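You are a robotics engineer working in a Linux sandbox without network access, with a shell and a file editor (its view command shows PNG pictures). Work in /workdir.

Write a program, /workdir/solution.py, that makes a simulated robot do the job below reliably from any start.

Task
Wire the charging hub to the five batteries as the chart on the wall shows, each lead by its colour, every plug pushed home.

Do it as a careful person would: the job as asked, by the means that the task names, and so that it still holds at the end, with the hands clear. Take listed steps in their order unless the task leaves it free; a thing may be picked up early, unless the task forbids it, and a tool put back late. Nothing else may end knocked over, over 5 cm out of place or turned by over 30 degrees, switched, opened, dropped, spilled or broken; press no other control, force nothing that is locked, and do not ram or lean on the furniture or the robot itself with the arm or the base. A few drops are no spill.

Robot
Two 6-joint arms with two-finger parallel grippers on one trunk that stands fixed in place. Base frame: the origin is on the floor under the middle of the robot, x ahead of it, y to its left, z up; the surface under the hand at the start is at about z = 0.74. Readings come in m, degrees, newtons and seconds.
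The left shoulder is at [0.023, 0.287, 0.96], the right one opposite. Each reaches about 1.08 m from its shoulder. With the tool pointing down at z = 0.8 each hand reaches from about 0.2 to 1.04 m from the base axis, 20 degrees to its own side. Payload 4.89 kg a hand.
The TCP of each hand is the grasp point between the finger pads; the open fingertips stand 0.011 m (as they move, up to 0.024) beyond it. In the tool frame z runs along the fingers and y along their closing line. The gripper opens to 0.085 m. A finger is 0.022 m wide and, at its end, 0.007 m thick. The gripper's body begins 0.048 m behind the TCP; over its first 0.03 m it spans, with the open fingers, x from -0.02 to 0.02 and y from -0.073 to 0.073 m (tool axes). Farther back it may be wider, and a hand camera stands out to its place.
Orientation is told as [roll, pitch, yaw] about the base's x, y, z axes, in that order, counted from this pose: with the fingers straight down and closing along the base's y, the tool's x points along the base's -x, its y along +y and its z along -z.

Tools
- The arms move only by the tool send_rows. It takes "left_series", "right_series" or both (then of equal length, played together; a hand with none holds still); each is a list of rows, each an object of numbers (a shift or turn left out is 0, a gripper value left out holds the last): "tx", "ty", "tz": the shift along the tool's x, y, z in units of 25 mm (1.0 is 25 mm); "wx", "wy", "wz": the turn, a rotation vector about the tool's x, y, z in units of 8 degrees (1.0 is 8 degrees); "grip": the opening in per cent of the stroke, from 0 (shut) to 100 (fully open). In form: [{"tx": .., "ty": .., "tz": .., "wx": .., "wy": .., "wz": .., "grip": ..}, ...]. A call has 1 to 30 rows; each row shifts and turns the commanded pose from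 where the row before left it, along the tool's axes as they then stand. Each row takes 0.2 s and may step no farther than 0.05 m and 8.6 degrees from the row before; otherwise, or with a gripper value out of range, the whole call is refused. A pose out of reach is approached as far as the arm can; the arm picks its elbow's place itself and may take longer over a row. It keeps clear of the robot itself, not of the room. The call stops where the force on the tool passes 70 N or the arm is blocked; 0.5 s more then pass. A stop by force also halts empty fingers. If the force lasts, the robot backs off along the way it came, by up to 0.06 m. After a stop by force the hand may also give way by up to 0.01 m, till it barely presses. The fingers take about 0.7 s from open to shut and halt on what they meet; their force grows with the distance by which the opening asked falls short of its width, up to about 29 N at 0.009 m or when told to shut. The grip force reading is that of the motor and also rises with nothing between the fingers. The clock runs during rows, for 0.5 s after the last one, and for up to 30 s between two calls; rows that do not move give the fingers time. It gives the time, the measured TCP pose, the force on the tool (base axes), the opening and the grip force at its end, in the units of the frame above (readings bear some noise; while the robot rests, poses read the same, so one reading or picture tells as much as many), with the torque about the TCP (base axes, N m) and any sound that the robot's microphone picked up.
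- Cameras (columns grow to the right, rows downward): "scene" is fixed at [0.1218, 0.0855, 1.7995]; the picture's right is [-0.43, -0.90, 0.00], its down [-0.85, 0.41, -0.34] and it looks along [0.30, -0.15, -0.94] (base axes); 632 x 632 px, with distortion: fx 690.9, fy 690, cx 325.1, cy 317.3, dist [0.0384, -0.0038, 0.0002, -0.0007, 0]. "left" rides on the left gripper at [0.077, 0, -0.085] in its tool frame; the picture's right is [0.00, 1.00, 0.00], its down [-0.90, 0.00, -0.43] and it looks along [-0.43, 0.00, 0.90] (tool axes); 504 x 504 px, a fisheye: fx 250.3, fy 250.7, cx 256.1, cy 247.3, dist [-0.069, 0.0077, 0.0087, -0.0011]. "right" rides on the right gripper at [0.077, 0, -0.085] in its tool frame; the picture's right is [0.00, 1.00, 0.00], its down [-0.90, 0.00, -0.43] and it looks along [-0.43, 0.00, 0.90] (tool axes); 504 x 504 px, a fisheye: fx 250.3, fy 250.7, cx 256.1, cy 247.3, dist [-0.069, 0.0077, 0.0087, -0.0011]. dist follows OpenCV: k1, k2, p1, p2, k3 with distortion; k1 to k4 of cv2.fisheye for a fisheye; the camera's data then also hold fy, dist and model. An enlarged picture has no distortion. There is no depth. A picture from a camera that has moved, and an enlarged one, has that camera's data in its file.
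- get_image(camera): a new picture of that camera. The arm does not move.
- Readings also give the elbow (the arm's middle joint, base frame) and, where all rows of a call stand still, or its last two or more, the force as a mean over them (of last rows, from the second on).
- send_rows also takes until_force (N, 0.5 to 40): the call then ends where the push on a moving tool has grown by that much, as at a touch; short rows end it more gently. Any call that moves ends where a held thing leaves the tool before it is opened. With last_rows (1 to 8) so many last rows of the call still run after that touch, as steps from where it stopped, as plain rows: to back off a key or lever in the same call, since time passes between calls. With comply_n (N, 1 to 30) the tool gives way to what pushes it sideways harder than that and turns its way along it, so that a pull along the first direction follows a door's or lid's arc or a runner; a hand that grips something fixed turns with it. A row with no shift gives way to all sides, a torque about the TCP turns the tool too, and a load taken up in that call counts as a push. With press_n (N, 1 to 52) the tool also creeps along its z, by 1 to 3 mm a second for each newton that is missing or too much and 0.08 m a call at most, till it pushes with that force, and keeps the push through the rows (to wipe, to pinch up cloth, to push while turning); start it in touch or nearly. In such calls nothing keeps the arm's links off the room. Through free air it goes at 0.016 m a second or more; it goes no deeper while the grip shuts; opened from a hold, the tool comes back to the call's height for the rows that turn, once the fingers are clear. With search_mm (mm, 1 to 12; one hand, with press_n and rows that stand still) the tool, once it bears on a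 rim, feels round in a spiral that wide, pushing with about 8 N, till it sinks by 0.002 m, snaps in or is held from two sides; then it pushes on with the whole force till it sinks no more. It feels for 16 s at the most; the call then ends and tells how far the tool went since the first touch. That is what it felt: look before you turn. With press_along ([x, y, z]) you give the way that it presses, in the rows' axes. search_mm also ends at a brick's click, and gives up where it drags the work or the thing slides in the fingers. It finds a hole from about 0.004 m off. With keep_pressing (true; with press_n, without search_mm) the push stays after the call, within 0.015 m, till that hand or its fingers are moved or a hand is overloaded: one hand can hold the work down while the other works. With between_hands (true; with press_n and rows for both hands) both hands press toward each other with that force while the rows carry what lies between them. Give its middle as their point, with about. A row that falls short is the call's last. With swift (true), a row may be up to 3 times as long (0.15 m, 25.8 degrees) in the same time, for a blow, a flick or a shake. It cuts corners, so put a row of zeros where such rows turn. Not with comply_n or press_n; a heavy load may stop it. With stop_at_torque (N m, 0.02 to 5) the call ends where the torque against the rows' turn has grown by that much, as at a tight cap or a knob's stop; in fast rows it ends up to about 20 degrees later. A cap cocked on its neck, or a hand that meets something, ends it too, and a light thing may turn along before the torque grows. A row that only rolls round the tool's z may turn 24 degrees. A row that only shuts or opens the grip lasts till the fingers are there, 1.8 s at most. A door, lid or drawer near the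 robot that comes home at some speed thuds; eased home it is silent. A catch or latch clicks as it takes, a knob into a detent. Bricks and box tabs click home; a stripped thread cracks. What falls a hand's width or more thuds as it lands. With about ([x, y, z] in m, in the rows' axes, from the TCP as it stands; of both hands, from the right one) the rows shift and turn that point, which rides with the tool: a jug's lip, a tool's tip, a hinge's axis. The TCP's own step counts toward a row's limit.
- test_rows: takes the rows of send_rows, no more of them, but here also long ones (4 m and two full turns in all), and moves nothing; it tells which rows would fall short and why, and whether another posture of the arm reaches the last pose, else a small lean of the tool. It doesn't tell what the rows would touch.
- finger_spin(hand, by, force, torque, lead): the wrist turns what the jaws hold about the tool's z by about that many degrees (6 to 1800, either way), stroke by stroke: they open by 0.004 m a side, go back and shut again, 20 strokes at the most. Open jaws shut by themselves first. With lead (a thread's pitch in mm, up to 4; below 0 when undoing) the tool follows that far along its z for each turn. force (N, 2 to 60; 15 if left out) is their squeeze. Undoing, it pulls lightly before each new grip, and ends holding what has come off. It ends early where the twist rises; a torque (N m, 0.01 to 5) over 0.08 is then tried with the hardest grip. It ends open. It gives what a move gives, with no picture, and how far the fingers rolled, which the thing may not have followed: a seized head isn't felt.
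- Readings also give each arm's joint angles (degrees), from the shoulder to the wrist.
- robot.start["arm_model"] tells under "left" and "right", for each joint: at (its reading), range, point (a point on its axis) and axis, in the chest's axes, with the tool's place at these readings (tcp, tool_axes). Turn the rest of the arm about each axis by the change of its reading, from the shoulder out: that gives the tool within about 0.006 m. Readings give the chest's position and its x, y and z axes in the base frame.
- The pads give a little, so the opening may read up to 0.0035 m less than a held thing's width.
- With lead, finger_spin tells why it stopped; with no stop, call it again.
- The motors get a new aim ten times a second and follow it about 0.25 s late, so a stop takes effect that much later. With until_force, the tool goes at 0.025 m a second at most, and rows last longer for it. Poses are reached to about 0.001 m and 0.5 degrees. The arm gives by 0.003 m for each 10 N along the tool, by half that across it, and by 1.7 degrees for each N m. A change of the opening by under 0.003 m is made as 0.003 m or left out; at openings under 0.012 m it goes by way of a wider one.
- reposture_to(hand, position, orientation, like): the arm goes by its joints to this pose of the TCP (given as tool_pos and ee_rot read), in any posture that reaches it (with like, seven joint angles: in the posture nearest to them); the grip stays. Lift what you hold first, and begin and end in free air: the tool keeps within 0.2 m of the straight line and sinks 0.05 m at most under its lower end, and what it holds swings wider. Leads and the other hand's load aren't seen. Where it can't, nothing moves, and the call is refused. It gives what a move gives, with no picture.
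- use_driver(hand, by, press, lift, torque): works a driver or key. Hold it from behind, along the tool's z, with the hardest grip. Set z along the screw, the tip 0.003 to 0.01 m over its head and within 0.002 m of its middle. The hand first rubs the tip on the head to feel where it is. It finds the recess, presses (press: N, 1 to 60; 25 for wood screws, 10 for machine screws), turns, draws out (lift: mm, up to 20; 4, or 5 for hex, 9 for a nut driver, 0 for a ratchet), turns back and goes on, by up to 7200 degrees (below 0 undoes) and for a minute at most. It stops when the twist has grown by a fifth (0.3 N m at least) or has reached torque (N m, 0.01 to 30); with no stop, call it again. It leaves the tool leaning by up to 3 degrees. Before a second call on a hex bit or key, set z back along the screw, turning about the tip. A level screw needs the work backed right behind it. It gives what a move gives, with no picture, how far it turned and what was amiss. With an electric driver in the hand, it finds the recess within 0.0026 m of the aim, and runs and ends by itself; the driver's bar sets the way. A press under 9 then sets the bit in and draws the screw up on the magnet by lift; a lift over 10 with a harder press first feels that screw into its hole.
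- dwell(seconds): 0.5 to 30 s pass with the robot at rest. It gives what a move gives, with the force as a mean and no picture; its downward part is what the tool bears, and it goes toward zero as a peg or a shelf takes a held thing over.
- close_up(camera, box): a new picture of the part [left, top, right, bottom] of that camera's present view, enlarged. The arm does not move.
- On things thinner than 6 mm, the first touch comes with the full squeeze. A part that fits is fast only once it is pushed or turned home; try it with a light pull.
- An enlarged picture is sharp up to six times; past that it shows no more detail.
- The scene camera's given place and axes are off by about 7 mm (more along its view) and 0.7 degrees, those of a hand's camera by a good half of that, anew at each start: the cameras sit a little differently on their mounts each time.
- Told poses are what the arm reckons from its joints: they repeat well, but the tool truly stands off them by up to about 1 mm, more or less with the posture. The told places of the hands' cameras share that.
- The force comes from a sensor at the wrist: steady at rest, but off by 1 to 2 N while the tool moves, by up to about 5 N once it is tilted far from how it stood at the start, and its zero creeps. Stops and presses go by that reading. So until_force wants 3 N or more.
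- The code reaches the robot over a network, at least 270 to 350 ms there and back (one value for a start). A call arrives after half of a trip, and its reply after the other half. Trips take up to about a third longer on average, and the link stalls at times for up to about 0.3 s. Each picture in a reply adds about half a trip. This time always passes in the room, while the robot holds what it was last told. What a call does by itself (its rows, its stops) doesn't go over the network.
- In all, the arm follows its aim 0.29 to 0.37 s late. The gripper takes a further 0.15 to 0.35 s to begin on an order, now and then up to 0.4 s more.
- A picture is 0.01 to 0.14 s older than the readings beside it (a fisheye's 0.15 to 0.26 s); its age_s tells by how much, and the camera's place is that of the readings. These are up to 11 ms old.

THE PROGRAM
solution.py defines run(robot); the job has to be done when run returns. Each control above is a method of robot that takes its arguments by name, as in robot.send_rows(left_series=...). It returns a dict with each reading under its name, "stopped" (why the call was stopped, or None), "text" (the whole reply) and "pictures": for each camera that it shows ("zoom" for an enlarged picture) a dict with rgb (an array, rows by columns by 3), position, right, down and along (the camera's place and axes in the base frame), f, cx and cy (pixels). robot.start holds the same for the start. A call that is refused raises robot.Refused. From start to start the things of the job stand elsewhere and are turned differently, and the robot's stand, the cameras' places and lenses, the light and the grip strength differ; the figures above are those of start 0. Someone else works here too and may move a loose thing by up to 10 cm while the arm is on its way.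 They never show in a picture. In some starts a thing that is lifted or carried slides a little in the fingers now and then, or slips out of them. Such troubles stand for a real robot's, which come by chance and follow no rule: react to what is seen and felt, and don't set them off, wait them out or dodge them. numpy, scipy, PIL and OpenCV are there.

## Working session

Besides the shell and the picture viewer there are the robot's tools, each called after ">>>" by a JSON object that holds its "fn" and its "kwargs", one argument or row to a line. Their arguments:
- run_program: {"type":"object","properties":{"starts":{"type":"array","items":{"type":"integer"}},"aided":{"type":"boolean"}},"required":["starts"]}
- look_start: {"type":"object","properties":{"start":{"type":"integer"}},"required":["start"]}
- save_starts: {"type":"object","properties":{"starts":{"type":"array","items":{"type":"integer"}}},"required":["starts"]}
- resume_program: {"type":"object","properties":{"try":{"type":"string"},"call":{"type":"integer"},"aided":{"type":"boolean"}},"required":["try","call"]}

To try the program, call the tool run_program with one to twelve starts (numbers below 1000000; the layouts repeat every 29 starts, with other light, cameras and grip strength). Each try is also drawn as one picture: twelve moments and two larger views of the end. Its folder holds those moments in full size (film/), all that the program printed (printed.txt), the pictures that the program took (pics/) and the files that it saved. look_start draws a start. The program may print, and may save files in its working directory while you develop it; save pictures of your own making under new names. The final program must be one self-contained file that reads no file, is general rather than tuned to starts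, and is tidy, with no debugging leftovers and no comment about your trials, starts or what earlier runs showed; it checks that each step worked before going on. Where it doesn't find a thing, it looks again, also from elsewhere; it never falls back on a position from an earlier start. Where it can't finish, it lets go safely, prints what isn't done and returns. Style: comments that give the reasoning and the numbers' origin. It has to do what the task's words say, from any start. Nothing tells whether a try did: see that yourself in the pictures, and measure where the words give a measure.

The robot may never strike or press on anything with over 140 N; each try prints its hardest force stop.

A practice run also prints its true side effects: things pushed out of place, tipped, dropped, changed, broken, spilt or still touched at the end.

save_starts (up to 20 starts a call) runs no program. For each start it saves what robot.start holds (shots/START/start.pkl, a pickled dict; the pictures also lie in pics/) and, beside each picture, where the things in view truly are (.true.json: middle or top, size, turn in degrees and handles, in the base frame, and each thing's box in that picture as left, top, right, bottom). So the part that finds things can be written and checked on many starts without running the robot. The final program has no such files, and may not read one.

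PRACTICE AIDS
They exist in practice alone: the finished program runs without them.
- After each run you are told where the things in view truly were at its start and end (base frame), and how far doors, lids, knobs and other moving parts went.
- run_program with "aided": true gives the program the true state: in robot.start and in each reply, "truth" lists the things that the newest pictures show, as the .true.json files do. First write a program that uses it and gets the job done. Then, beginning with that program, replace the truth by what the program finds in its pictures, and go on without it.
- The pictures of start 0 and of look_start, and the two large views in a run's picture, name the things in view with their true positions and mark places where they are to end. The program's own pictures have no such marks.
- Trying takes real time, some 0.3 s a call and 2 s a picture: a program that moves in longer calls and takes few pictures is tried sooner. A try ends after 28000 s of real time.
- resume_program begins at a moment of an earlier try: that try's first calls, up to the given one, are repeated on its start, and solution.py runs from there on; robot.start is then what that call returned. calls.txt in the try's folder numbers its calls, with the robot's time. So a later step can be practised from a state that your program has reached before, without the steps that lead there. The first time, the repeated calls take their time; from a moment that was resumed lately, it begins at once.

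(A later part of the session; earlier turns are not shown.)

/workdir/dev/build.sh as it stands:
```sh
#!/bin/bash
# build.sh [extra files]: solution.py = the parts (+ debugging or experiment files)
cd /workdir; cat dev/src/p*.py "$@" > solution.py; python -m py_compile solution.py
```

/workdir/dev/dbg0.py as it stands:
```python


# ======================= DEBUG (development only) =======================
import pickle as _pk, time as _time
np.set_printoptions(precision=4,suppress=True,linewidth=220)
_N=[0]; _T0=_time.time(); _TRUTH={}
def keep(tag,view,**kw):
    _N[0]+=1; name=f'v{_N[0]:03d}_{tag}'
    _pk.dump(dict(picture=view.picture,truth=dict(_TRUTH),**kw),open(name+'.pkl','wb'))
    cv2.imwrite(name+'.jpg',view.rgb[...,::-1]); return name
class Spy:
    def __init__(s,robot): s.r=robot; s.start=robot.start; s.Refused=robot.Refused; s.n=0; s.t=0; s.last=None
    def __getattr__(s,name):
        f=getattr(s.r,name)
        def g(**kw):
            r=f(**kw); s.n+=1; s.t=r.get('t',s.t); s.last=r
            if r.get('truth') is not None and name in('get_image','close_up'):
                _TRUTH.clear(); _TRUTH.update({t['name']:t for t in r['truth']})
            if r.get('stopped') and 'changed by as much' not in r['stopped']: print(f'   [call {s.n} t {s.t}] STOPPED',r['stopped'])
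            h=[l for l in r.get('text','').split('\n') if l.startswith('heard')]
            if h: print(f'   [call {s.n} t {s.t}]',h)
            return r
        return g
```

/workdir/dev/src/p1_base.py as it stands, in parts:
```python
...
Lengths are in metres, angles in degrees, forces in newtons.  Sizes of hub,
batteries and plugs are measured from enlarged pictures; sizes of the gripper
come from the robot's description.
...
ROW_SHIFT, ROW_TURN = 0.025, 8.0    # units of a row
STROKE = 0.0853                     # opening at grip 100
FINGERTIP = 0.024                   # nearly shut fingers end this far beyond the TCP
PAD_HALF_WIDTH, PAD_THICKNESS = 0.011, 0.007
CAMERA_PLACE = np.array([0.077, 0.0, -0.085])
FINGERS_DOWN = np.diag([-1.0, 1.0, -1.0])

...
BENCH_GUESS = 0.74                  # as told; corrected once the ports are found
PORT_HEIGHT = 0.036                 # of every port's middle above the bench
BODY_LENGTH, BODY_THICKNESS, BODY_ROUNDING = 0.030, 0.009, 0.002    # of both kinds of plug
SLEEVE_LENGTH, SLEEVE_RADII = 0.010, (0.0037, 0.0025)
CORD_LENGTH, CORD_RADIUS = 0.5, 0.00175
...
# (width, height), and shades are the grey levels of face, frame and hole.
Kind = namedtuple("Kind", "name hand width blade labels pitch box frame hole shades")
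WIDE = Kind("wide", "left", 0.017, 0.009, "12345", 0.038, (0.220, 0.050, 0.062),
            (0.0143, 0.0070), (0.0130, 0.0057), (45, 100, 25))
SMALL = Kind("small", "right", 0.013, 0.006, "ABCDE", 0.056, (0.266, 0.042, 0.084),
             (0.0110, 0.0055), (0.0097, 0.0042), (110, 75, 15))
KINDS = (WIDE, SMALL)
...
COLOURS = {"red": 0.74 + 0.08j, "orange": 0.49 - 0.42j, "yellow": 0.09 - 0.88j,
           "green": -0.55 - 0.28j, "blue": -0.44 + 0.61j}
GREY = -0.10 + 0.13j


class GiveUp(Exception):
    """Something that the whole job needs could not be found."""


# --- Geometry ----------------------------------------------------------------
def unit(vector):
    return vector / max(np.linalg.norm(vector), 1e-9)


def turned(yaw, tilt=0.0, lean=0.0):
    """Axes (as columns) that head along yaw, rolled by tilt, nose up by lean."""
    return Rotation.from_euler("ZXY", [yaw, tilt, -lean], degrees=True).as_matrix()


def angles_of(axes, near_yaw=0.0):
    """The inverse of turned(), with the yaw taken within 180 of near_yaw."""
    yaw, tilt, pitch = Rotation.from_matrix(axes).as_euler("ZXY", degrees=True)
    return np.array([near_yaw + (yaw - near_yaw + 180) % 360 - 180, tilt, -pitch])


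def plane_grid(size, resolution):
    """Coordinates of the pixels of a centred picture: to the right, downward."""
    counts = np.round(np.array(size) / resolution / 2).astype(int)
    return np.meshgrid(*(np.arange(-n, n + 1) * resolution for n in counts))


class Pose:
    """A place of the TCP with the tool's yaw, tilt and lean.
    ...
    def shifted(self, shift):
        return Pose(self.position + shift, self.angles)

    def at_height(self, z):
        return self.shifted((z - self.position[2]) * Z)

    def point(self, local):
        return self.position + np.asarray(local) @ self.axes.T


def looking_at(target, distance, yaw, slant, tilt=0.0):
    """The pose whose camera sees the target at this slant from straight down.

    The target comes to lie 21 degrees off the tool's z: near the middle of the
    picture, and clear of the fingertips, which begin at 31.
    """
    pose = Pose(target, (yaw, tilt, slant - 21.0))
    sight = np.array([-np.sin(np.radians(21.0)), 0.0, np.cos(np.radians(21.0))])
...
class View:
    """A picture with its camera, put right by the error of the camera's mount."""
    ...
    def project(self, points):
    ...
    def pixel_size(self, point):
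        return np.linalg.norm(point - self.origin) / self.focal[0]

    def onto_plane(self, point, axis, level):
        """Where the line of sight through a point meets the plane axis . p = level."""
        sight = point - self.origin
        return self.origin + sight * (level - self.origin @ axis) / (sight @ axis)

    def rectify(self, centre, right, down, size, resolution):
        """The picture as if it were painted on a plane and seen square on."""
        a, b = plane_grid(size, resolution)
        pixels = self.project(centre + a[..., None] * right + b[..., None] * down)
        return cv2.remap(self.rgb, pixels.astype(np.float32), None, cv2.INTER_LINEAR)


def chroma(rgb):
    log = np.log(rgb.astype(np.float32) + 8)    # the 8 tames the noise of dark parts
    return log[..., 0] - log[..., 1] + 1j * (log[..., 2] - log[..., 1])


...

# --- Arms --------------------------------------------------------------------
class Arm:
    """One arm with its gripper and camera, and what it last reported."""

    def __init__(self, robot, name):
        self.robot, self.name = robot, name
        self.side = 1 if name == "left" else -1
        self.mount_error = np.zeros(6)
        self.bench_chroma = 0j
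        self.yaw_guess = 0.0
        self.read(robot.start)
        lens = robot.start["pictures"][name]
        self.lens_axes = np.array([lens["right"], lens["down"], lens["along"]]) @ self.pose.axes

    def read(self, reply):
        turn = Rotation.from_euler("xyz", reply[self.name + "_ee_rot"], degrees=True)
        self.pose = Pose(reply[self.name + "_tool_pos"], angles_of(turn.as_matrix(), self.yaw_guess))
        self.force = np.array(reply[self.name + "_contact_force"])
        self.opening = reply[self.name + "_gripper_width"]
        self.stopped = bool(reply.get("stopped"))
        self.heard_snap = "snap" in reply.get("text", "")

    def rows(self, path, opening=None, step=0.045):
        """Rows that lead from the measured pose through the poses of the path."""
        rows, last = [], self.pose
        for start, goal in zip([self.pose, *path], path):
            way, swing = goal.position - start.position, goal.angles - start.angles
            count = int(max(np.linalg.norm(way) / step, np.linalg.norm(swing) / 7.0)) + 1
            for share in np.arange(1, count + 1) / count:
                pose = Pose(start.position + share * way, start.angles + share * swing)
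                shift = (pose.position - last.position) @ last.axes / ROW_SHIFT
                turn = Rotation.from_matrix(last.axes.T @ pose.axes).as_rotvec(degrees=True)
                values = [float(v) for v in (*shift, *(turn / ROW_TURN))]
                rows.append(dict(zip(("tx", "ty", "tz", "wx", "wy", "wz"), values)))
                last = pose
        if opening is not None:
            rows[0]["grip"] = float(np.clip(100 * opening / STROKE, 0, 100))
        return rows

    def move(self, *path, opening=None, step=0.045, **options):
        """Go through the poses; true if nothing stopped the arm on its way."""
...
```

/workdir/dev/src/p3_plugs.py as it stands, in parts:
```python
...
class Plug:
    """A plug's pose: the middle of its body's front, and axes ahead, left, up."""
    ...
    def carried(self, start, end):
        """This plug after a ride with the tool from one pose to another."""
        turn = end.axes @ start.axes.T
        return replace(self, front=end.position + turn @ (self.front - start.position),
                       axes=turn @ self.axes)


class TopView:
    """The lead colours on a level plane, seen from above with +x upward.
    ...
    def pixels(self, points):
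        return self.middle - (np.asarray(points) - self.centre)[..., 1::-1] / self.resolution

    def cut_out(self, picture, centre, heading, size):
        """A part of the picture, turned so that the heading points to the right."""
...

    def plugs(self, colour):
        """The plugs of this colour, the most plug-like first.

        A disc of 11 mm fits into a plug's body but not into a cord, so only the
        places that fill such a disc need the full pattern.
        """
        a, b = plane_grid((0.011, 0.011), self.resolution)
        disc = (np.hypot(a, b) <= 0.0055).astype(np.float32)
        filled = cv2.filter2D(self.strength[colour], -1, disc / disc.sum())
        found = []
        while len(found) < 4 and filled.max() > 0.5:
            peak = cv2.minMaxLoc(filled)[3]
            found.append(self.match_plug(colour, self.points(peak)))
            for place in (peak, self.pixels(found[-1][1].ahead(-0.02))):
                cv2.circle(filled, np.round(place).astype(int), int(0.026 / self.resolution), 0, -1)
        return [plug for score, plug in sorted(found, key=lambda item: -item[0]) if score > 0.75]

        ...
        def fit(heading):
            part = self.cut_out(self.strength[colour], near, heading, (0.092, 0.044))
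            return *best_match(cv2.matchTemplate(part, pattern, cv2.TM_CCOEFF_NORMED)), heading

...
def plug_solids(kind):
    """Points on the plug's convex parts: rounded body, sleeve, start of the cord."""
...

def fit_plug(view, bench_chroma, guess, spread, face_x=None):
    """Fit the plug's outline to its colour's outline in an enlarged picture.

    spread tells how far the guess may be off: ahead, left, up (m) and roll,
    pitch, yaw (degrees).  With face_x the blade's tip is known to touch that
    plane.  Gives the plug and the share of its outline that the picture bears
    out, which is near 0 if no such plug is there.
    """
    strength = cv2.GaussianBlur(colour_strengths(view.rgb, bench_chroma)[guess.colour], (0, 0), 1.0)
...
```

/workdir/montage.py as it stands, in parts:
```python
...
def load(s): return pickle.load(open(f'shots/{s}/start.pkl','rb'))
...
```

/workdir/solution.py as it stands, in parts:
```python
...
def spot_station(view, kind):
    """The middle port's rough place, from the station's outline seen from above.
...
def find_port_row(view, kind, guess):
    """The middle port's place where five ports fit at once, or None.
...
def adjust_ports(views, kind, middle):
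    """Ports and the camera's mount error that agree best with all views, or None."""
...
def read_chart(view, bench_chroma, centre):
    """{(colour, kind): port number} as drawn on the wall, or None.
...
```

View /workdir/runs/010_start0/film.png

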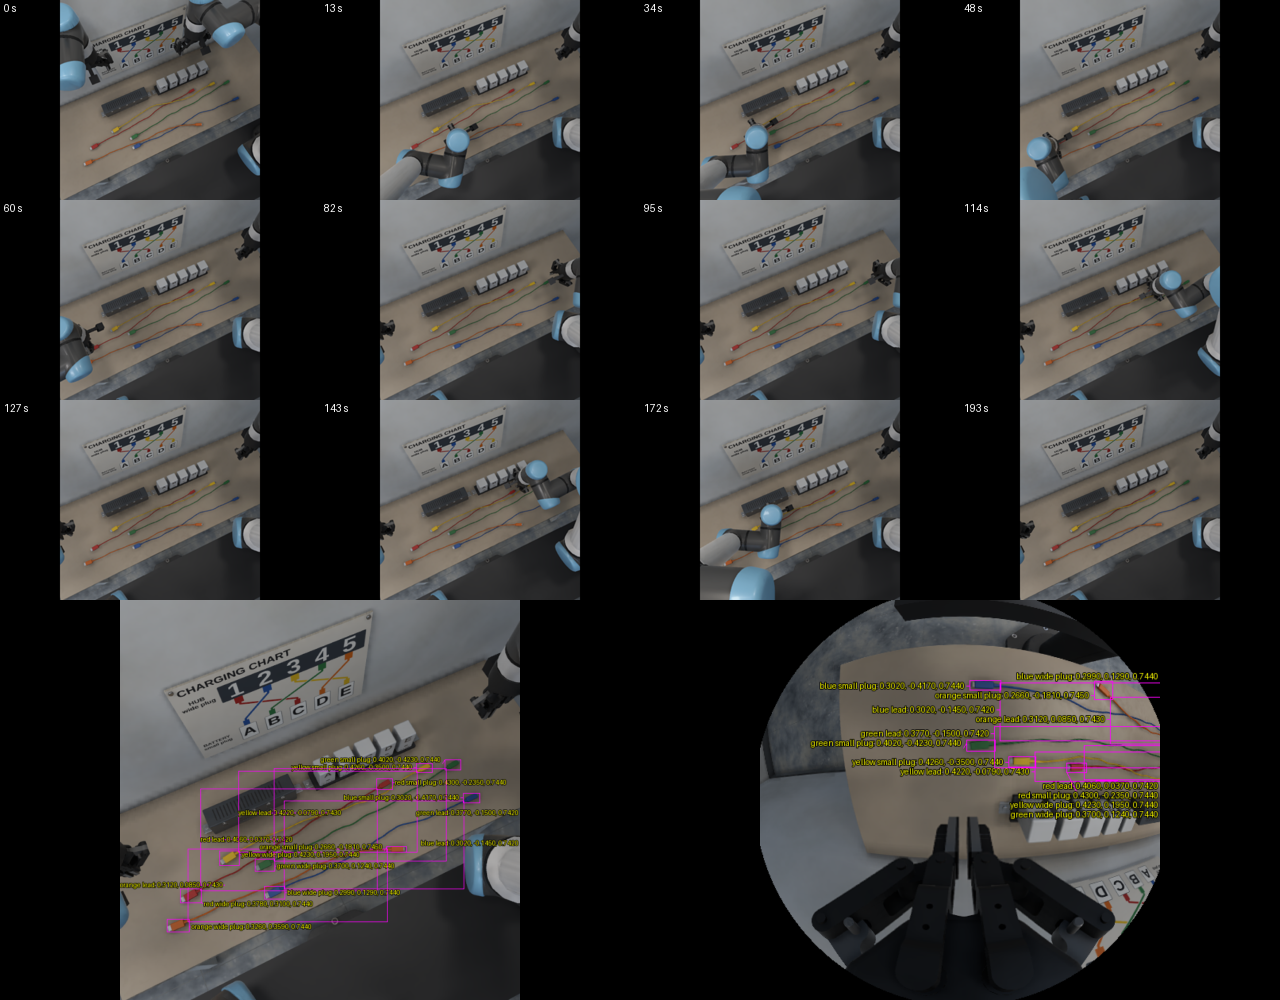

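```bash
cd /workdir/dev/src; python - <<'E'
s=open('p1_base.py').read()
a=s.index('# --- Arms ----'); 
s=s[:a]+'''# --- Arms --------------------------------------------------------------------
class Arm:
    """One arm with its gripper and camera.

    pose is what the arm last reported.  command is where it has been sent,
    which is what rows count from, even if the arm fell short of it.
    """

    def __init__(self, robot, name):
        self.robot, self.name = robot, name
        self.side = 1 if name == "left" else -1
        self.shoulder = np.add(robot.start["chest position"],
                               robot.start["arm_model"][name]["point"][0])
        self.mount_error = np.zeros(6)
        self.bench_chroma = 0j
        self.read(robot.start, 0.0)
        self.command = self.pose
        lens = robot.start["pictures"][name]
        self.lens_axes = np.array([lens["right"], lens["down"], lens["along"]]) @ self.pose.axes

    def read(self, reply, near_yaw):
        turn = Rotation.from_euler("xyz", reply[self.name + "_ee_rot"], degrees=True)
        self.pose = Pose(reply[self.name + "_tool_pos"], angles_of(turn.as_matrix(), near_yaw))
        self.force = np.array(reply[self.name + "_contact_force"])
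        self.opening = reply[self.name + "_gripper_width"]
        self.heard_snap = "snap" in reply.get("text", "")

    def follow(self, reply, poses):
        """Take in the reply to rows that led through the poses; true if it got there."""
        start, goal = self.command, poses[-1]
        self.read(reply, poses[len(poses) // 2].angles[0])
        miss = self.pose.position - goal.position
        arrived = (np.linalg.norm(miss) < 0.008
                   and max(abs(self.pose.angles - goal.angles)) < 3 and not reply["stopped"])
        if reply["stopped"] and "is now the measured" in reply["stopped"]:
            self.command = self.pose
        elif reply["stopped"]:      # it stays on its line, as far as the tool has got
            nearest = min([start, *poses], key=lambda pose: pose.gap(self.pose))
            line = unit(goal.position - start.position)
            self.command = nearest.shifted(line * (line @ (self.pose.position - nearest.position)))
        elif arrived and np.linalg.norm(self.force) < 3:
            # Stops leave small errors in this bookkeeping; a free arm shows them.
            self.command = Pose(goal.position + miss / 2, (goal.angles + self.pose.angles) / 2)
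        else:
            self.command = goal
        return arrived

    def steps(self, path, step=0.045, swing=7.0):
        """The path cut into poses that are no more than a row apart."""
        poses = []
        for start, goal in zip([self.command, *path], path):
            way, turn = goal.position - start.position, goal.angles - start.angles
            count = int(max(np.linalg.norm(way) / step, np.linalg.norm(turn) / swing)) + 1
            poses += [Pose(start.position + share * way, start.angles + share * turn)
                      for share in np.arange(1, count + 1) / count]
        return poses

    def rows(self, poses):
        rows = []
        for last, pose in zip([self.command, *poses], poses):
            shift = (pose.position - last.position) @ last.axes / ROW_SHIFT
            turn = Rotation.from_matrix(last.axes.T @ pose.axes).as_rotvec(degrees=True) / ROW_TURN
            rows.append(dict(zip(("tx", "ty", "tz", "wx", "wy", "wz"), map(float, (*shift, *turn)))))
        return rows

    def move(self, *path, opening=None, step=0.045, **options):
        """Go through the poses; true if the arm got to the last one."""
        return play({self: self.steps(path, step)}, opening, **options)

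    def shift(self, way, **options):
        return self.move(self.command.shifted(way), **options)

    def grip(self, opening):
        self.move(self.command, opening=opening)

    def has_room(self, pose):
        """Whether the wrist stays clear of the robot's shoulder and trunk.

        The limits are those at which test_rows begins to refuse; this is only
        a quick filter, and can_reach has the last word.
        """
        wrist = pose.point([0.0, 0.0, -WRIST_DISTANCE])
        return 0.278 < np.hypot(*(wrist - self.shoulder)[:2]) < 0.74 and wrist[0] > 0.225

    def can_reach(self, *path):
        rows = self.rows(self.steps(path, 0.15, 30.0))
        reply = self.robot.test_rows(**{self.name + "_series": rows})
        return not any("fall short" in key for key in reply)

    def look(self):
        picture = self.robot.get_image(camera=self.name)["pictures"][self.name]
        return View(picture, self.mount_error)

    def zoom(self, point, radius):
        """An enlarged picture of all that lies within the radius of a point."""
        right, down, along = self.lens_axes @ self.pose.axes.T
        lens = dict(self.robot.start["pictures"][self.name], right=right, down=down,
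                    along=along, position=self.pose.point(CAMERA_PLACE))
        view = View(lens, self.mount_error)
        half = np.clip(radius / view.pixel_size(point), 42, 200)    # 42 px: six times
        middle = np.clip(view.project(point), half, view.rgb.shape[0] - half)
        box = [int(v) for v in (*(middle - half), *(middle + half))]
        picture = self.robot.close_up(camera=self.name, box=box)["pictures"]["zoom"]
        return View(picture, self.mount_error)


def play(steps, opening=None, **options):
    """Lead one or both arms through their poses; true if they all got there."""
    count = max(map(len, steps.values()))
    for first in range(0, count, MAX_ROWS):
        numbers = range(first, min(first + MAX_ROWS, count))
        part = {arm: [poses[min(n, len(poses) - 1)] for n in numbers] for arm, poses in steps.items()}
        series = {arm.name + "_series": arm.rows(poses) for arm, poses in part.items()}
        if opening is not None:
            for rows in series.values():
                rows[0]["grip"] = float(np.clip(100 * opening / STROKE, 0, 100))
        reply = next(iter(steps)).robot.send_rows(**series, **options)
        if not all([arm.follow(reply, poses) for arm, poses in part.items()]):
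            return False
    return True


def move_together(paths, opening=None):
    return play({arm: arm.steps(path) for arm, path in paths.items()}, opening)


def gripper_points(opening):
    """Points on the fingers, their links and the camera, in the tool's axes."""
    heights = np.linspace(0, GRIPPER_OUTLINE[0][-1], 13)
    across = np.interp(heights, GRIPPER_OUTLINE[0], GRIPPER_OUTLINE[1]) + opening / 2
    along = np.interp(heights, GRIPPER_OUTLINE[0], GRIPPER_OUTLINE[2])
    fingers = [(i * x, j * y, FINGERTIP - h) for h, x, y in zip(heights, along, across)
               for i in (-1, 0, 1) for j in np.linspace(-1, 1, 9)]
    camera = [(x, y, -0.072) for x in (0.055, 0.085, 0.115) for y in (-0.022, 0.0, 0.022)]
    return np.array(fingers + camera)


'''
s=s.replace('''STROKE = 0.0853 ''','''MAX_ROWS = 30
STROKE = 0.0853 ''')
s=s.replace('''FINGERS_DOWN = np''','''WRIST_DISTANCE = 0.24               # from the TCP back to the wrist's joints
# The nearly shut gripper, as felt by touch: height above the fingertips, how far
# it stands out there beyond a pad's face, and its half width along the tool's x.
GRIPPER_OUTLINE = ((0.0, 0.020, 0.039, 0.051, 0.072, 0.090),
                   (0.007, 0.015, 0.020, 0.032, 0.046, 0.055),
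                   (0.011, 0.0145, 0.0145, 0.0145, 0.0175, 0.020))
FINGERS_DOWN = np''')
s=s.replace('''    def point(self, local):
        return self.position + np.asarray(local) @ self.axes.T
''','''    def point(self, local):
        return self.position + np.asarray(local) @ self.axes.T

    def gap(self, other):
        """A distance between poses, with a degree counted as a millimetre."""
        return (np.linalg.norm(self.position - other.position)
                + 0.001 * np.linalg.norm(self.angles - other.angles))


ORIGIN = Pose((0.0, 0.0, 0.0))
''')
open('p1_base.py','w').write(s)

s=open('p3_plugs.py').read()
s=s.replace('''    def plugs(self, colour):''','''    def crowding(self, plug):
        """What lies where the fingers must go: (blocked, cord at left, cord at right).

        Fingers can stand on a cord beside the plug, but neither on one that
        crosses the plug nor on another plug.
        """
        size, half_width = (0.05, 0.066), plug.kind.width / 2
        foreign = self.cut_out(self.foreign(plug.colour), plug.ahead(-GRIP_PLACE), plug.heading, size)
        thick = cv2.morphologyEx(foreign, cv2.MORPH_OPEN, np.ones((int(0.0095 / self.resolution),) * 2))
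        a, b = plane_grid(size, self.resolution)
        beside = abs(a) < PAD_HALF_WIDTH + 0.002
        over = beside & (abs(b) < half_width - 0.0015)
        under_fingers = beside & (abs(b) < half_width + GRIP_PLAY + PAD_THICKNESS + 0.001)
        blocked = foreign[over].mean() > 0.05 or thick[under_fingers].mean() > 0.01
        return blocked, *(foreign[under_fingers & (side * b < 0)].mean() > 0.025 for side in (1, -1))

    def trace_cord(self, plug):
        """Places where the cord shows: (length from the plug, point, heading to the plug)."""
        point, heading, missed, places = plug.tail, plug.heading, 0, []
        reach = np.arange(0.003, 0.02, 0.002)[:, None, None]
        for length in np.arange(0.006, 0.32, 0.006):
            turns = np.arange(-32, 33, 4)
            ways = -np.array([turned(heading + turn)[:, 0] for turn in turns])
            seen = cv2.remap(self.strength[plug.colour],
                             self.pixels(point + reach * ways).astype(np.float32), None, cv2.INTER_LINEAR)
            best = np.argmax(seen.mean(0) - abs(turns) / 400)     # straight on where it is hidden
            point, heading = point + 0.006 * ways[best], heading + turns[best]
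            missed = 0 if seen[:3, best].min() > 0.3 else missed + 1
            if missed > 6:
                break
            if not missed:
                places.append((length, point, heading))
        return places

    def plugs(self, colour):''')
open('p3_plugs.py','w').write(s)

s=open('p1_base.py').read()
s=s.replace('''GREY = -0.10 + 0.13j
''','''GREY = -0.10 + 0.13j

# --- The way of working ------------------------------------------------------
GRIP_PLACE = 0.021      # pads' middle behind the body's front: 6 mm of room at the port
GRIP_PLAY = 0.003       # on either side of a plug before the fingers shut
TRAVEL_HEIGHT = 0.125   # TCP above the bench: fingertips 17 mm above the batteries
TOUCH = 4.0             # the least force that the wrist tells from its noise, and a bit
MAX_STEPS = 60          # ten plugs, and room for freeing them and for second tries
''')
s=s.replace('"name hand width blade labels pitch box frame hole shades")','"name hand width blade max_tilt labels pitch box frame hole shades")')
s=s.replace('0.017, 0.009, "12345"','0.017, 0.009, 10.0, "12345"').replace('0.013, 0.006, "ABCDE"','0.013, 0.006, 13.0, "ABCDE"')
open('p1_base.py','w').write(s)
E
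cat > p4_job.py <<'E'
# --- The job -----------------------------------------------------------------
def standing_on(level, point, angles, opening):
    """The pose whose z runs through the point, with a fingertip on the level."""
    pose = Pose(point, angles)
    corners = pose.point([(i * PAD_HALF_WIDTH, j * (opening / 2 + PAD_THICKNESS), FINGERTIP)
                          for i in (-1, 1) for j in (-1, 1)])
    return pose.shifted((level - corners[:, 2].min()) / pose.axes[2, 2] * pose.axes[:, 2])


def holding(held, front, heading):
    """The pose that lays a held plug (given at ORIGIN) level, its front at a place."""
    turn = turned(heading) @ held.axes.T
    return Pose(front - turn @ held.front, angles_of(turn, heading))


def other_end(key):
    return key[0], SMALL if key[1] is WIDE else WIDE


class Job:
    def __init__(self, robot):
        self.robot = robot
        self.arms = {kind: Arm(robot, kind.hand) for kind in KINDS}
        self.bench = BENCH_GUESS
        self.ports = {}             # kind: its five ports
        self.chart = {}             # (colour, kind): port number
        self.home = set()           # the (colour, kind) that are plugged in
        self.tries = Counter()
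        self.top = None             # the latest TopView of the bench

    # Getting to know the place

    def find_ports(self):
        """Find both rows of ports and calibrate each hand's camera on its row."""
        for lookout in (None, (0.50, 0.15), (0.60, 0.25), (0.45, 0.30)):
            arms = {kind: arm for kind, arm in self.arms.items() if kind not in self.ports}
            if lookout:
                move_together({arm: [arm.command.at_height(1.0), Pose((lookout[0], arm.side * lookout[1], 1.05))]
                               for arm in self.arms.values()}, STROKE)
            rough = {kind: spot_station(arm.look() if lookout else
                                        View(self.robot.start["pictures"][arm.name], arm.mount_error), kind)
                     for kind, arm in arms.items()}
            rough = {kind: place for kind, place in rough.items() if place is not None}
            views = self.view_rows(rough, [(0.22, 0, 47, 0), (0.22, 0, 38, 0), (0.22, 0, 30, 0)], 1, 0.3)
            middles = {kind: find_port_row(seen[0], kind, rough[kind]) for kind, seen in views.items() if seen}
            middles = {kind: place for kind, place in middles.items() if place is not None}
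            # Turns about all three axes tell a shifted camera from shifted ports,
            # two distances tell a shifted camera from a turned one.
            sights = [(0.20, 35, 45, 0), (0.17, 0, 30, 0), (0.20, -35, 45, 0), (0.20, 0, 38, -22),
                      (0.27, 0, 42, 0), (0.20, 0, 38, 22), (0.18, 0, 42, 0), (0.19, -35, 33, 0),
                      (0.19, 35, 33, 0), (0.26, 0, 30, 0), (0.19, 0, 30, 22), (0.19, 0, 30, -22)]
            for kind, seen in self.view_rows(middles, sights, 6, 0.01).items():
                result = adjust_ports(seen, kind, middles[kind])
                if result:
                    self.ports[kind], self.arms[kind].mount_error = result
            if len(self.ports) == 2:
                self.middle = np.mean([ports[2] for ports in self.ports.values()], axis=0)
                self.bench = self.middle[2] - PORT_HEIGHT
                return
        raise GiveUp("the ports of hub and batteries were not found")

    def view_rows(self, middles, sights, count, border):
        """Pictures of each row from the first few sights that its arm has room for."""
        poses, views = {}, {kind: [] for kind in middles}
        for kind, middle in middles.items():
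            candidates = (looking_at(middle, *sight) for sight in sights)
            poses[kind] = [pose for pose in candidates if self.arms[kind].has_room(pose)][:count]
        for number in range(max(map(len, poses.values()), default=0)):
            kinds = [kind for kind in poses if number < len(poses[kind])]
            move_together({self.arms[kind]: [poses[kind][number]] for kind in kinds}, STROKE)
            for kind in kinds:
                arm = self.arms[kind]
                views[kind].append(arm.look() if border > 0.1 else arm.zoom(middles[kind], 2 * kind.pitch + border))
        return views

    def lookout(self, kind, back=0.07, out=0.12, height=0.23):
        """Where an arm waits, and sees its half of the bench from."""
        x, y, _ = self.ports[kind][2]
        return Pose((x - back, y + self.arms[kind].side * out, self.bench + height))

    def withdraw(self, opening=None, **place):
        """Lift both hands clear and take them to their lookouts."""
        paths = {}
        for kind, arm in self.arms.items():
            goal = self.lookout(kind, **place)
            if arm.command.gap(goal) > 0.01 or opening:
                paths[arm] = [self.raised(arm.command), goal]
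        if paths:
            move_together(paths, opening)

    def raised(self, pose):
        return pose.at_height(max(pose.position[2], self.bench + TRAVEL_HEIGHT))

    def learn_colours(self):
        """Take the bench's colour as each camera sees it."""
        self.withdraw()
        for kind, arm in self.arms.items():
            patch = self.ports[kind][2] - 0.12 * X - PORT_HEIGHT * Z
            tint = chroma(arm.look().rectify(patch, -Y, -X, (0.4, 0.2), 0.004))
            arm.bench_chroma = np.median(tint.real) + 1j * np.median(tint.imag)

    def find_chart(self):
        """Read the chart, which hangs on the wall behind hub and batteries."""
        arm = self.arms[WIDE if self.middle[1] > 0 else SMALL]
        for side, up, distance in ((0.0, 0.2, 0.38), (0.0, 0.25, 0.46), (-0.1, 0.2, 0.38), (0.1, 0.2, 0.38)):
            centre = self.middle + (0.16, side, up)
            pose = looking_at(centre, distance, 0, 45)
            self.make_room(arm, pose)
            arm.move(pose, opening=STROKE)
            self.chart = read_chart(arm.zoom(centre, 0.24), arm.bench_chroma, centre)
            if self.chart:
                return
        raise GiveUp("the chart could not be read")

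    def port(self, key):
        return self.ports[key[1]][self.chart[key]]

    def port_heading(self, kind):
        row = self.ports[kind][0] - self.ports[kind][4]
        return np.degrees(np.arctan2(-row[0], row[1]))

    def survey(self, **place):
        """The plugs that lie loose on the bench."""
        self.withdraw(**place)
        sources = [(arm.look(), arm.bench_chroma) for arm in self.arms.values()]
        level = self.bench + 0.006      # between the tops of cords and of plugs
        self.top = TopView(sources, (self.middle[0] - 0.11, self.middle[1], level), (1.26, 0.4), 0.0015)
        loose = []
        for colour in COLOURS:
            wanted = [kind for kind in KINDS if (colour, kind) not in self.home]
            plugs = self.top.plugs(colour) if wanted else []
            for kind, (view, _) in zip(KINDS, sources):
                if kind not in wanted:      # a plug in its port shows too, shifted by its height
                    shows_at = view.onto_plane(self.port((colour, kind)) - 0.015 * X, Z, level)
                    plugs = [plug for plug in plugs if np.linalg.norm(plug.middle - shows_at) > 0.02]
            plugs = plugs[:len(wanted)]
            if len(plugs) == len(wanted):
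                plugs.sort(key=lambda plug: (plug.kind is SMALL, -plug.front[1]))
                plugs = [replace(plug, kind=kind) for plug, kind in zip(plugs, wanted)]
            loose += [self.laid_flat(plug) for plug in plugs]
        return loose

    def laid_flat(self, plug):
        return replace(plug, front=np.append(plug.front[:2], self.bench + BODY_THICKNESS / 2))

    # Planning

    def clearance(self, pose, opening):
        """How far the gripper stays from hub, batteries and plugs in their ports."""
        boxes = []
        for kind, ports in self.ports.items():
            length, depth, height = kind.box
            x, y, _ = ports[2]
            boxes.append((x, x + depth, y - length / 2, y + length / 2, height))
            if kind is SMALL:       # the batteries stand in a low tray
                boxes.append((x - 0.005, x + depth, y - length / 2 - 0.012, y + length / 2 + 0.012, 0.012))
        for key in self.home:
            x, y, _ = self.port(key)
            boxes.append((x - 0.045, x, y - 0.009, y + 0.009, PORT_HEIGHT + BODY_THICKNESS / 2))
        x, y, z = pose.point(gripper_points(opening)).T
        return min(np.max([x0 - x, x - x1, y0 - y, y - y1, z - self.bench - top], axis=0).min()
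                   for x0, x1, y0, y1, top in boxes)

    def fitting_poses(self, arms, point, heading, slants, opening):
        """(arm, pose) for each (tilt, lean) that takes the fingers down round a point."""
        yaw = (heading + 180) % 360 - 180
        yaws = [yaw] if abs(yaw) < 120 else [yaw, yaw - 360 * np.sign(yaw)]
        for tilt, lean in slants:
            # A leaning pad grips with its rear corner, so it stands farther forward.
            place = point + 0.0002 * lean * turned(yaw)[:, 0]
            poses = [standing_on(self.bench, place, (y, tilt, lean), opening) for y in yaws]
            if self.clearance(poses[0], opening) > 0.0025:
                yield from ((arm, pose) for arm in arms for pose in poses if arm.has_room(pose))

    def grips(self, plug, top):
        """The ways to pick a plug up, the best first.

        Tilting the hand clears hub and batteries, tilting or leaning it keeps
        the wrist off the shoulder.  But a tilt lifts one finger: past max_tilt,
        or with the other one standing on a cord, it squeezes the plug out.
        """
        blocked, cord_at_left, cord_at_right = top.crowding(plug)
        if blocked:
            return []
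        signs = [sign for sign, busy in ((1, cord_at_right), (-1, cord_at_left)) if not busy]
        slants = [(0, 0), *((sign * share * plug.kind.max_tilt, 0) for share in (0.55, 1) for sign in signs)]
        if not (cord_at_left or cord_at_right):
            slants += [(tilt, lean) for lean in (14, 27) for tilt in (0, 8, -8)]
        arms = self.arms[plug.kind], self.arms[other_end(plug.key)[1]]
        return [grip for arm in arms for grip in self.fitting_poses(
            [arm], plug.ahead(-GRIP_PLACE), plug.heading, slants, plug.kind.width + 2 * GRIP_PLAY)]

    def distance_to_face(self, plug):
        """From the plug to the nearer of hub and batteries, if it lies before one."""
        return min([ports[2][0] - plug.middle[0] for kind, ports in self.ports.items()
                    if abs(plug.middle[1] - ports[2][1]) < kind.box[0] / 2 + 0.035], default=1.0)

    def urgency(self, plug, loose):
        """Which plug to do next: easy ones, and none that would bury another."""
        def buries(upper, lower):
            ahead, aside, _ = self.port(upper.key) - lower.ahead(-GRIP_PLACE)
            return (upper is not lower and abs(aside) < 0.04) * np.interp(ahead, (0.08, 0.2), (1.0, 0.0))

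        grips = self.grips(plug, self.top)
        if grips:
            ease = -0.04 * np.abs(grips[0][1].angles[1:]).sum() - 3 * (grips[0][0] is not self.arms[plug.kind])
        else:
            ease = -2.0 if self.distance_to_face(plug) < 0.065 else -5.0
        return (ease - 8 * sum(buries(plug, other) for other in loose) * bool(grips)
                + 2 * sum(buries(other, plug) for other in loose)
                + 1.5 * (other_end(plug.key) in self.home)
                + 8 * (plug.middle[0] - self.middle[0]) - 0.7 * self.tries[plug.key])

    def free_places(self, plug):
        """Places on the bench where the plug would be easy to grip, the best first."""
        x, y = np.meshgrid(self.middle[0] - np.arange(0.085, 0.21, 0.015),
                           self.middle[1] + np.arange(-0.42, 0.42, 0.015))
        places = np.column_stack([x.ravel(), y.ravel(), np.full(x.size, plug.front[2])])
        clutter = cv2.GaussianBlur(self.top.foreign(plug.colour), (0, 0), 0.014 / self.top.resolution)
        columns, rows = self.top.pixels(places).round().astype(int).T
        costs = 3 * clutter[rows, columns] + np.linalg.norm(places - plug.middle, axis=1)
        anchor = self.anchor(plug.key)
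        return [place for place in places[np.argsort(costs)]
                if self.arms[plug.kind].has_room(Pose(place - 0.02 * X))
                and (anchor is None or 0.2 < np.linalg.norm(place - anchor) < CORD_LENGTH - 0.06)]

    def anchor(self, key):
        """Where the cord is fixed, if the lead's other end is plugged in."""
        if other_end(key) in self.home:
            return self.port(other_end(key)) - (BODY_LENGTH + SLEEVE_LENGTH) * X
        return None

    # Moving

    def make_room(self, arm, pose):
        """Send the other hand outward if this one is to come near it."""
        other = next(other for other in self.arms.values() if other is not arm)
        lack = 0.34 - other.side * (other.command.position[1] - pose.position[1])
        if lack > 0.02:
            other.shift(lack * other.side * Y)

    def go_over(self, arm, pose, opening):
        """Take an empty hand to travel height over a pose, if it can go down there."""
        self.make_room(arm, pose)
        path = self.raised(arm.command), self.raised(pose)
        return arm.can_reach(*path, pose) and arm.move(*path, opening=opening)

    def touch_down(self, arm, pose):
        """Go down to a pose by feel; gives how far above it the fingers met something."""
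        down = pose.axes[:, 2]
        if not arm.move(self.raised(pose), pose.shifted(-0.03 * down), pose.shifted(-0.016 * down)):
            return np.inf
        arm.move(pose.shifted(0.004 * down), step=0.0015, until_force=TOUCH)
        return pose.position[2] - arm.pose.position[2] if False else arm.pose.position[2] - pose.position[2]

    def let_go(self, arm, width):
        """Open just enough, so as not to touch a neighbour, and leave upward."""
        arm.grip(width + 0.007)
        clear = arm.command.shifted(-0.02 * arm.command.axes[:, 2])
        arm.move(clear, self.raised(clear))

    def examine(self, arm, plug):
        """The plug as an enlarged picture shows it, with that picture from above."""
        view = arm.zoom(plug.middle, 0.045)
        top = TopView([(view, arm.bench_chroma)], plug.middle + 0.002 * Z, (0.12, 0.12), 0.001)
        near = min(top.plugs(plug.colour), default=None,
                   key=lambda seen: np.linalg.norm(seen.front - plug.front))
        if near is None:
            return None, top
        seen, share = max((fit_plug(view, arm.bench_chroma, self.laid_flat(replace(near, kind=kind)), LYING)
                           for kind in KINDS), key=lambda fit: fit[1])
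        return (seen if share > 0.45 else None), top

    def pick_up(self, plug):
        """Grip and lift a plug: (arm, the plug as held at ORIGIN), or None."""
        arm, top = None, self.top
        for _ in range(3):
            opening = plug.kind.width + 2 * GRIP_PLAY
            for next_arm, pose in self.grips(plug, top)[:4]:
                if next_arm is arm and arm.command.gap(self.raised(pose)) < 0.03 and arm.can_reach(self.raised(pose), pose):
                    return self.close_on(arm, plug, pose)
                if arm not in (None, next_arm):
                    self.withdraw()
                if self.go_over(next_arm, pose, opening):
                    arm = next_arm
                    break
            else:
                return None
            plug, top = self.examine(arm, plug)
            if plug is None:
                return None
            self.home.discard(plug.key)
        return None

    def close_on(self, arm, plug, pose):
        width, opening = plug.kind.width, plug.kind.width + 2 * GRIP_PLAY
        upright = not pose.angles[1:].any()
        if abs(arm.opening - opening) > 0.002:
            arm.grip(opening)
        height = self.touch_down(arm, pose)
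        if height < (0.0055 if upright else 0.002):     # upright fingers may stand on a cord
            arm.grip(0.0)
            if upright and height < 0.003 and arm.opening > width + 0.0018:
                arm.grip(opening)                       # a cord is caught too: grip above it
                arm.move(pose.shifted(0.0045 * Z))
                arm.grip(0.0)
            if abs(arm.opening - width) < 0.0018:
                held = plug.carried(Pose(arm.pose.position, pose.angles), ORIGIN)
                rise = width / 2 * np.sin(np.radians(abs(pose.angles[1])))
                # The pads centre the plug and turn it square to them.
                held = replace(held, front=held.front * (1, 0, 1) + rise * Z,
                               axes=turned(0, 0, angles_of(held.axes)[2]))
                # Backing off slackens the cord and draws the blade from under others.
                clear = arm.command.shifted(-0.02 * pose.axes[:, 2] - 0.015 * plug.axes[:, 0])
                if self.clearance(clear, width) < 0.002:
                    clear = arm.command.shifted(-0.02 * pose.axes[:, 2])
                arm.move(clear, self.raised(clear))
                return arm, held
        self.let_go(arm, max(width, arm.opening) if arm.opening > opening - 0.002 else width)
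        return None

    def carry(self, arm, held, goal):
        """Take a held plug over the top to a pose; true if it is still held there."""
        self.make_room(arm, goal)
        path = [self.raised(arm.command), self.raised(goal), goal]
        if not arm.can_reach(*path):
            return False
        anchor = self.anchor(held.key)
        if anchor is not None and np.linalg.norm(goal.position - anchor) > 0.7 * CORD_LENGTH:
            # Little slack is left: go the last part by feel, in case the cord is caught.
            steps = arm.steps(path[:2])
            near_end = next(pose for pose in steps if np.linalg.norm(pose.position - path[1].position) < 0.1)
            arrived = arm.move(path[0], near_end) and arm.move(path[1], until_force=12) and arm.move(goal, until_force=12)
        else:
            arrived = arm.move(*path)
        return arrived and self.holds(arm, held)

    @staticmethod
    def holds(arm, held):
        return abs(arm.opening - held.kind.width) < 0.003

    def put_down(self, arm, held, plug):
        """Lay a held plug on a free place near where it lay, or else back there."""
        for middle in [*self.free_places(plug)[:3], plug.middle]:
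            pose = holding(held, middle + BODY_LENGTH / 2 * plug.axes[:, 0], plug.heading)
            if not self.holds(arm, held):
                break
            if self.clearance(pose, STROKE / 3) > 0.002 and self.carry(arm, held, pose.shifted(0.016 * Z)):
                arm.shift(-0.02 * Z, step=0.0015, until_force=TOUCH)
                break
        self.let_go(arm, held.kind.width)

    def drag_out(self, plug):
        """Draw a plug that lies too near the ports outward under the fingertips.

        The pads grip its top better than the bench grips its underside.  Turned
        this way the hand is narrow enough to come within 20 mm of the ports.
        """
        opening, distance = 0.006, self.distance_to_face(plug)
        level = self.bench + BODY_THICKNESS
        for along in (0.0, -0.008, 0.008):
            point = plug.middle + along * plug.axes[:, 0] + min(0.003, distance - 0.0205) * X
            pose = standing_on(level, point, (0, 0, 0), opening)
            arm = self.arms[WIDE if point[1] > self.middle[1] else SMALL]
            if self.clearance(pose, opening) > 0.002 and self.go_over(arm, pose, opening):
                on_plug = -0.0025 < self.touch_down(arm, pose) < 0.006
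                if on_plug:     # 2.5 mm more press with about 8 N; a sixth of the way is lost by slip
                    pressed = arm.command.shifted(-0.0025 * Z)
                    arm.move(pressed, pressed.shifted(-1.15 * (0.072 - distance) * X), step=0.004)
                arm.move(self.raised(arm.command))
                return True
        return False

    def tow(self, plug):
        """Pull a plug to a free place by its cord."""
        opening, foreign = 0.018, self.top.foreign(plug.colour)
        places, tests = self.free_places(plug), 0
        arms = sorted(self.arms.values(), key=lambda arm: -arm.side * (plug.middle[1] - self.middle[1]))
        for length, point, heading in self.top.trace_cord(plug)[2::2]:
            if self.top.cut_out(foreign, point, heading, (0.03, 0.038)).mean() > 0.01:
                continue
            point = np.append(point[:2], self.bench + CORD_RADIUS)
            for arm, pose in self.fitting_poses(arms[:1], point, heading, [(0, 0), (6, 0), (-6, 0)], opening):
                for place in places:
                    # The plug trails behind the fingers, so they go on past its new place.
                    way = place - plug.middle
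                    turn = (np.degrees(np.arctan2(-way[1], -way[0])) - heading + 180) % 360 - 180
                    if abs(turn) > 65 or np.linalg.norm(way) < 0.035:
                        continue
                    beyond = place + np.linalg.norm(point - plug.middle) * unit(way)
                    end = standing_on(self.bench + 0.008, beyond, (pose.angles[0] + turn, 0, 0), opening)
                    if arm.has_room(end) and self.clearance(end, opening) > 0.005 and beyond[0] < self.middle[0] - 0.05:
                        break
                else:
                    continue
                tests += 1
                path = [pose.shifted(0.02 * Z), end.shifted(0.015 * Z), end]
                self.make_room(arm, end)
                if arm.can_reach(self.raised(pose), *path) and self.go_over(arm, pose, opening):
                    if self.touch_down(arm, pose) < 0.002:
                        arm.grip(0.0)
                        if arm.opening < 0.006:
                            arm.move(*path, step=0.015)
                    self.let_go(arm, opening - 0.007)
                    return True
                if tests > 5:
                    return False
        return False

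    # Plugging in

    def measure_hold(self, arm, held, view, face_x=None):
        """How the plug sits in the fingers now, for it may have slid; or None."""
        seen, share = fit_plug(view, arm.bench_chroma, held.carried(ORIGIN, arm.pose), HELD, face_x)
        return seen.carried(arm.pose, ORIGIN) if share > 0.4 else None

    def plug_in(self, arm, held):
        """Push a held plug home in its port and let go; false if it stays in the hand."""
        kind, port, heading = held.kind, self.port(held.key), self.port_heading(held.kind)
        ahead, left, _ = turned(heading).T

        def pose_at(tip):
            return holding(held, tip - kind.blade * ahead, heading)

        # From here the camera sees plug and port in one picture, so that its own
        # errors drop out.  A leaning hand must hold the plug lower for that.
        drop = 0.00015 * abs(angles_of(held.axes)[2])
        if not self.carry(arm, held, pose_at(port - 0.012 * ahead - drop * Z)):
            return False
        view = arm.zoom(held.carried(ORIGIN, arm.pose).ahead(-0.012), 0.032)
        held = self.measure_hold(arm, held, view)
        seen_port = find_port(view, kind, port, 0.004, margin=0.001)
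        port = port if seen_port is None else seen_port
        if held is None or self.clearance(pose_at(port + kind.blade * ahead), kind.width) < 0.0005:
            return False
        for aside, up in ((0, 0), (0, 0), (0, 0.0018), (0, -0.0018), (0.0012, 0), (-0.0012, 0)):
            aim = port + aside * left + up * Z
            arm.move(pose_at(aim - 0.007 * ahead))
            for gap in (0.0045, 0.002):     # the arm misses by up to 1 mm; mend that on the way in
                arm.shift(aim - gap * ahead - held.carried(ORIGIN, arm.pose).tip)
            if not self.holds(arm, held):
                return False
            if self.push_home(arm, held, port, ahead):
                self.let_go(arm, kind.width)
                self.home.add(held.key)
                return True
            view = arm.zoom(held.carried(ORIGIN, arm.pose).ahead(-0.012), 0.032)
            held = self.measure_hold(arm, held, view, port[0] + 0.0005) or held
            arm.shift(-0.012 * ahead, step=0.004)
        return False

    def push_home(self, arm, held, port, ahead):
        def depth():
            return (held.carried(ORIGIN, arm.pose).tip - port) @ ahead

        for force in (TOUCH, 12, 28):
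            arm.shift((held.kind.blade + 0.006 - depth()) * ahead, step=0.0008, until_force=force)
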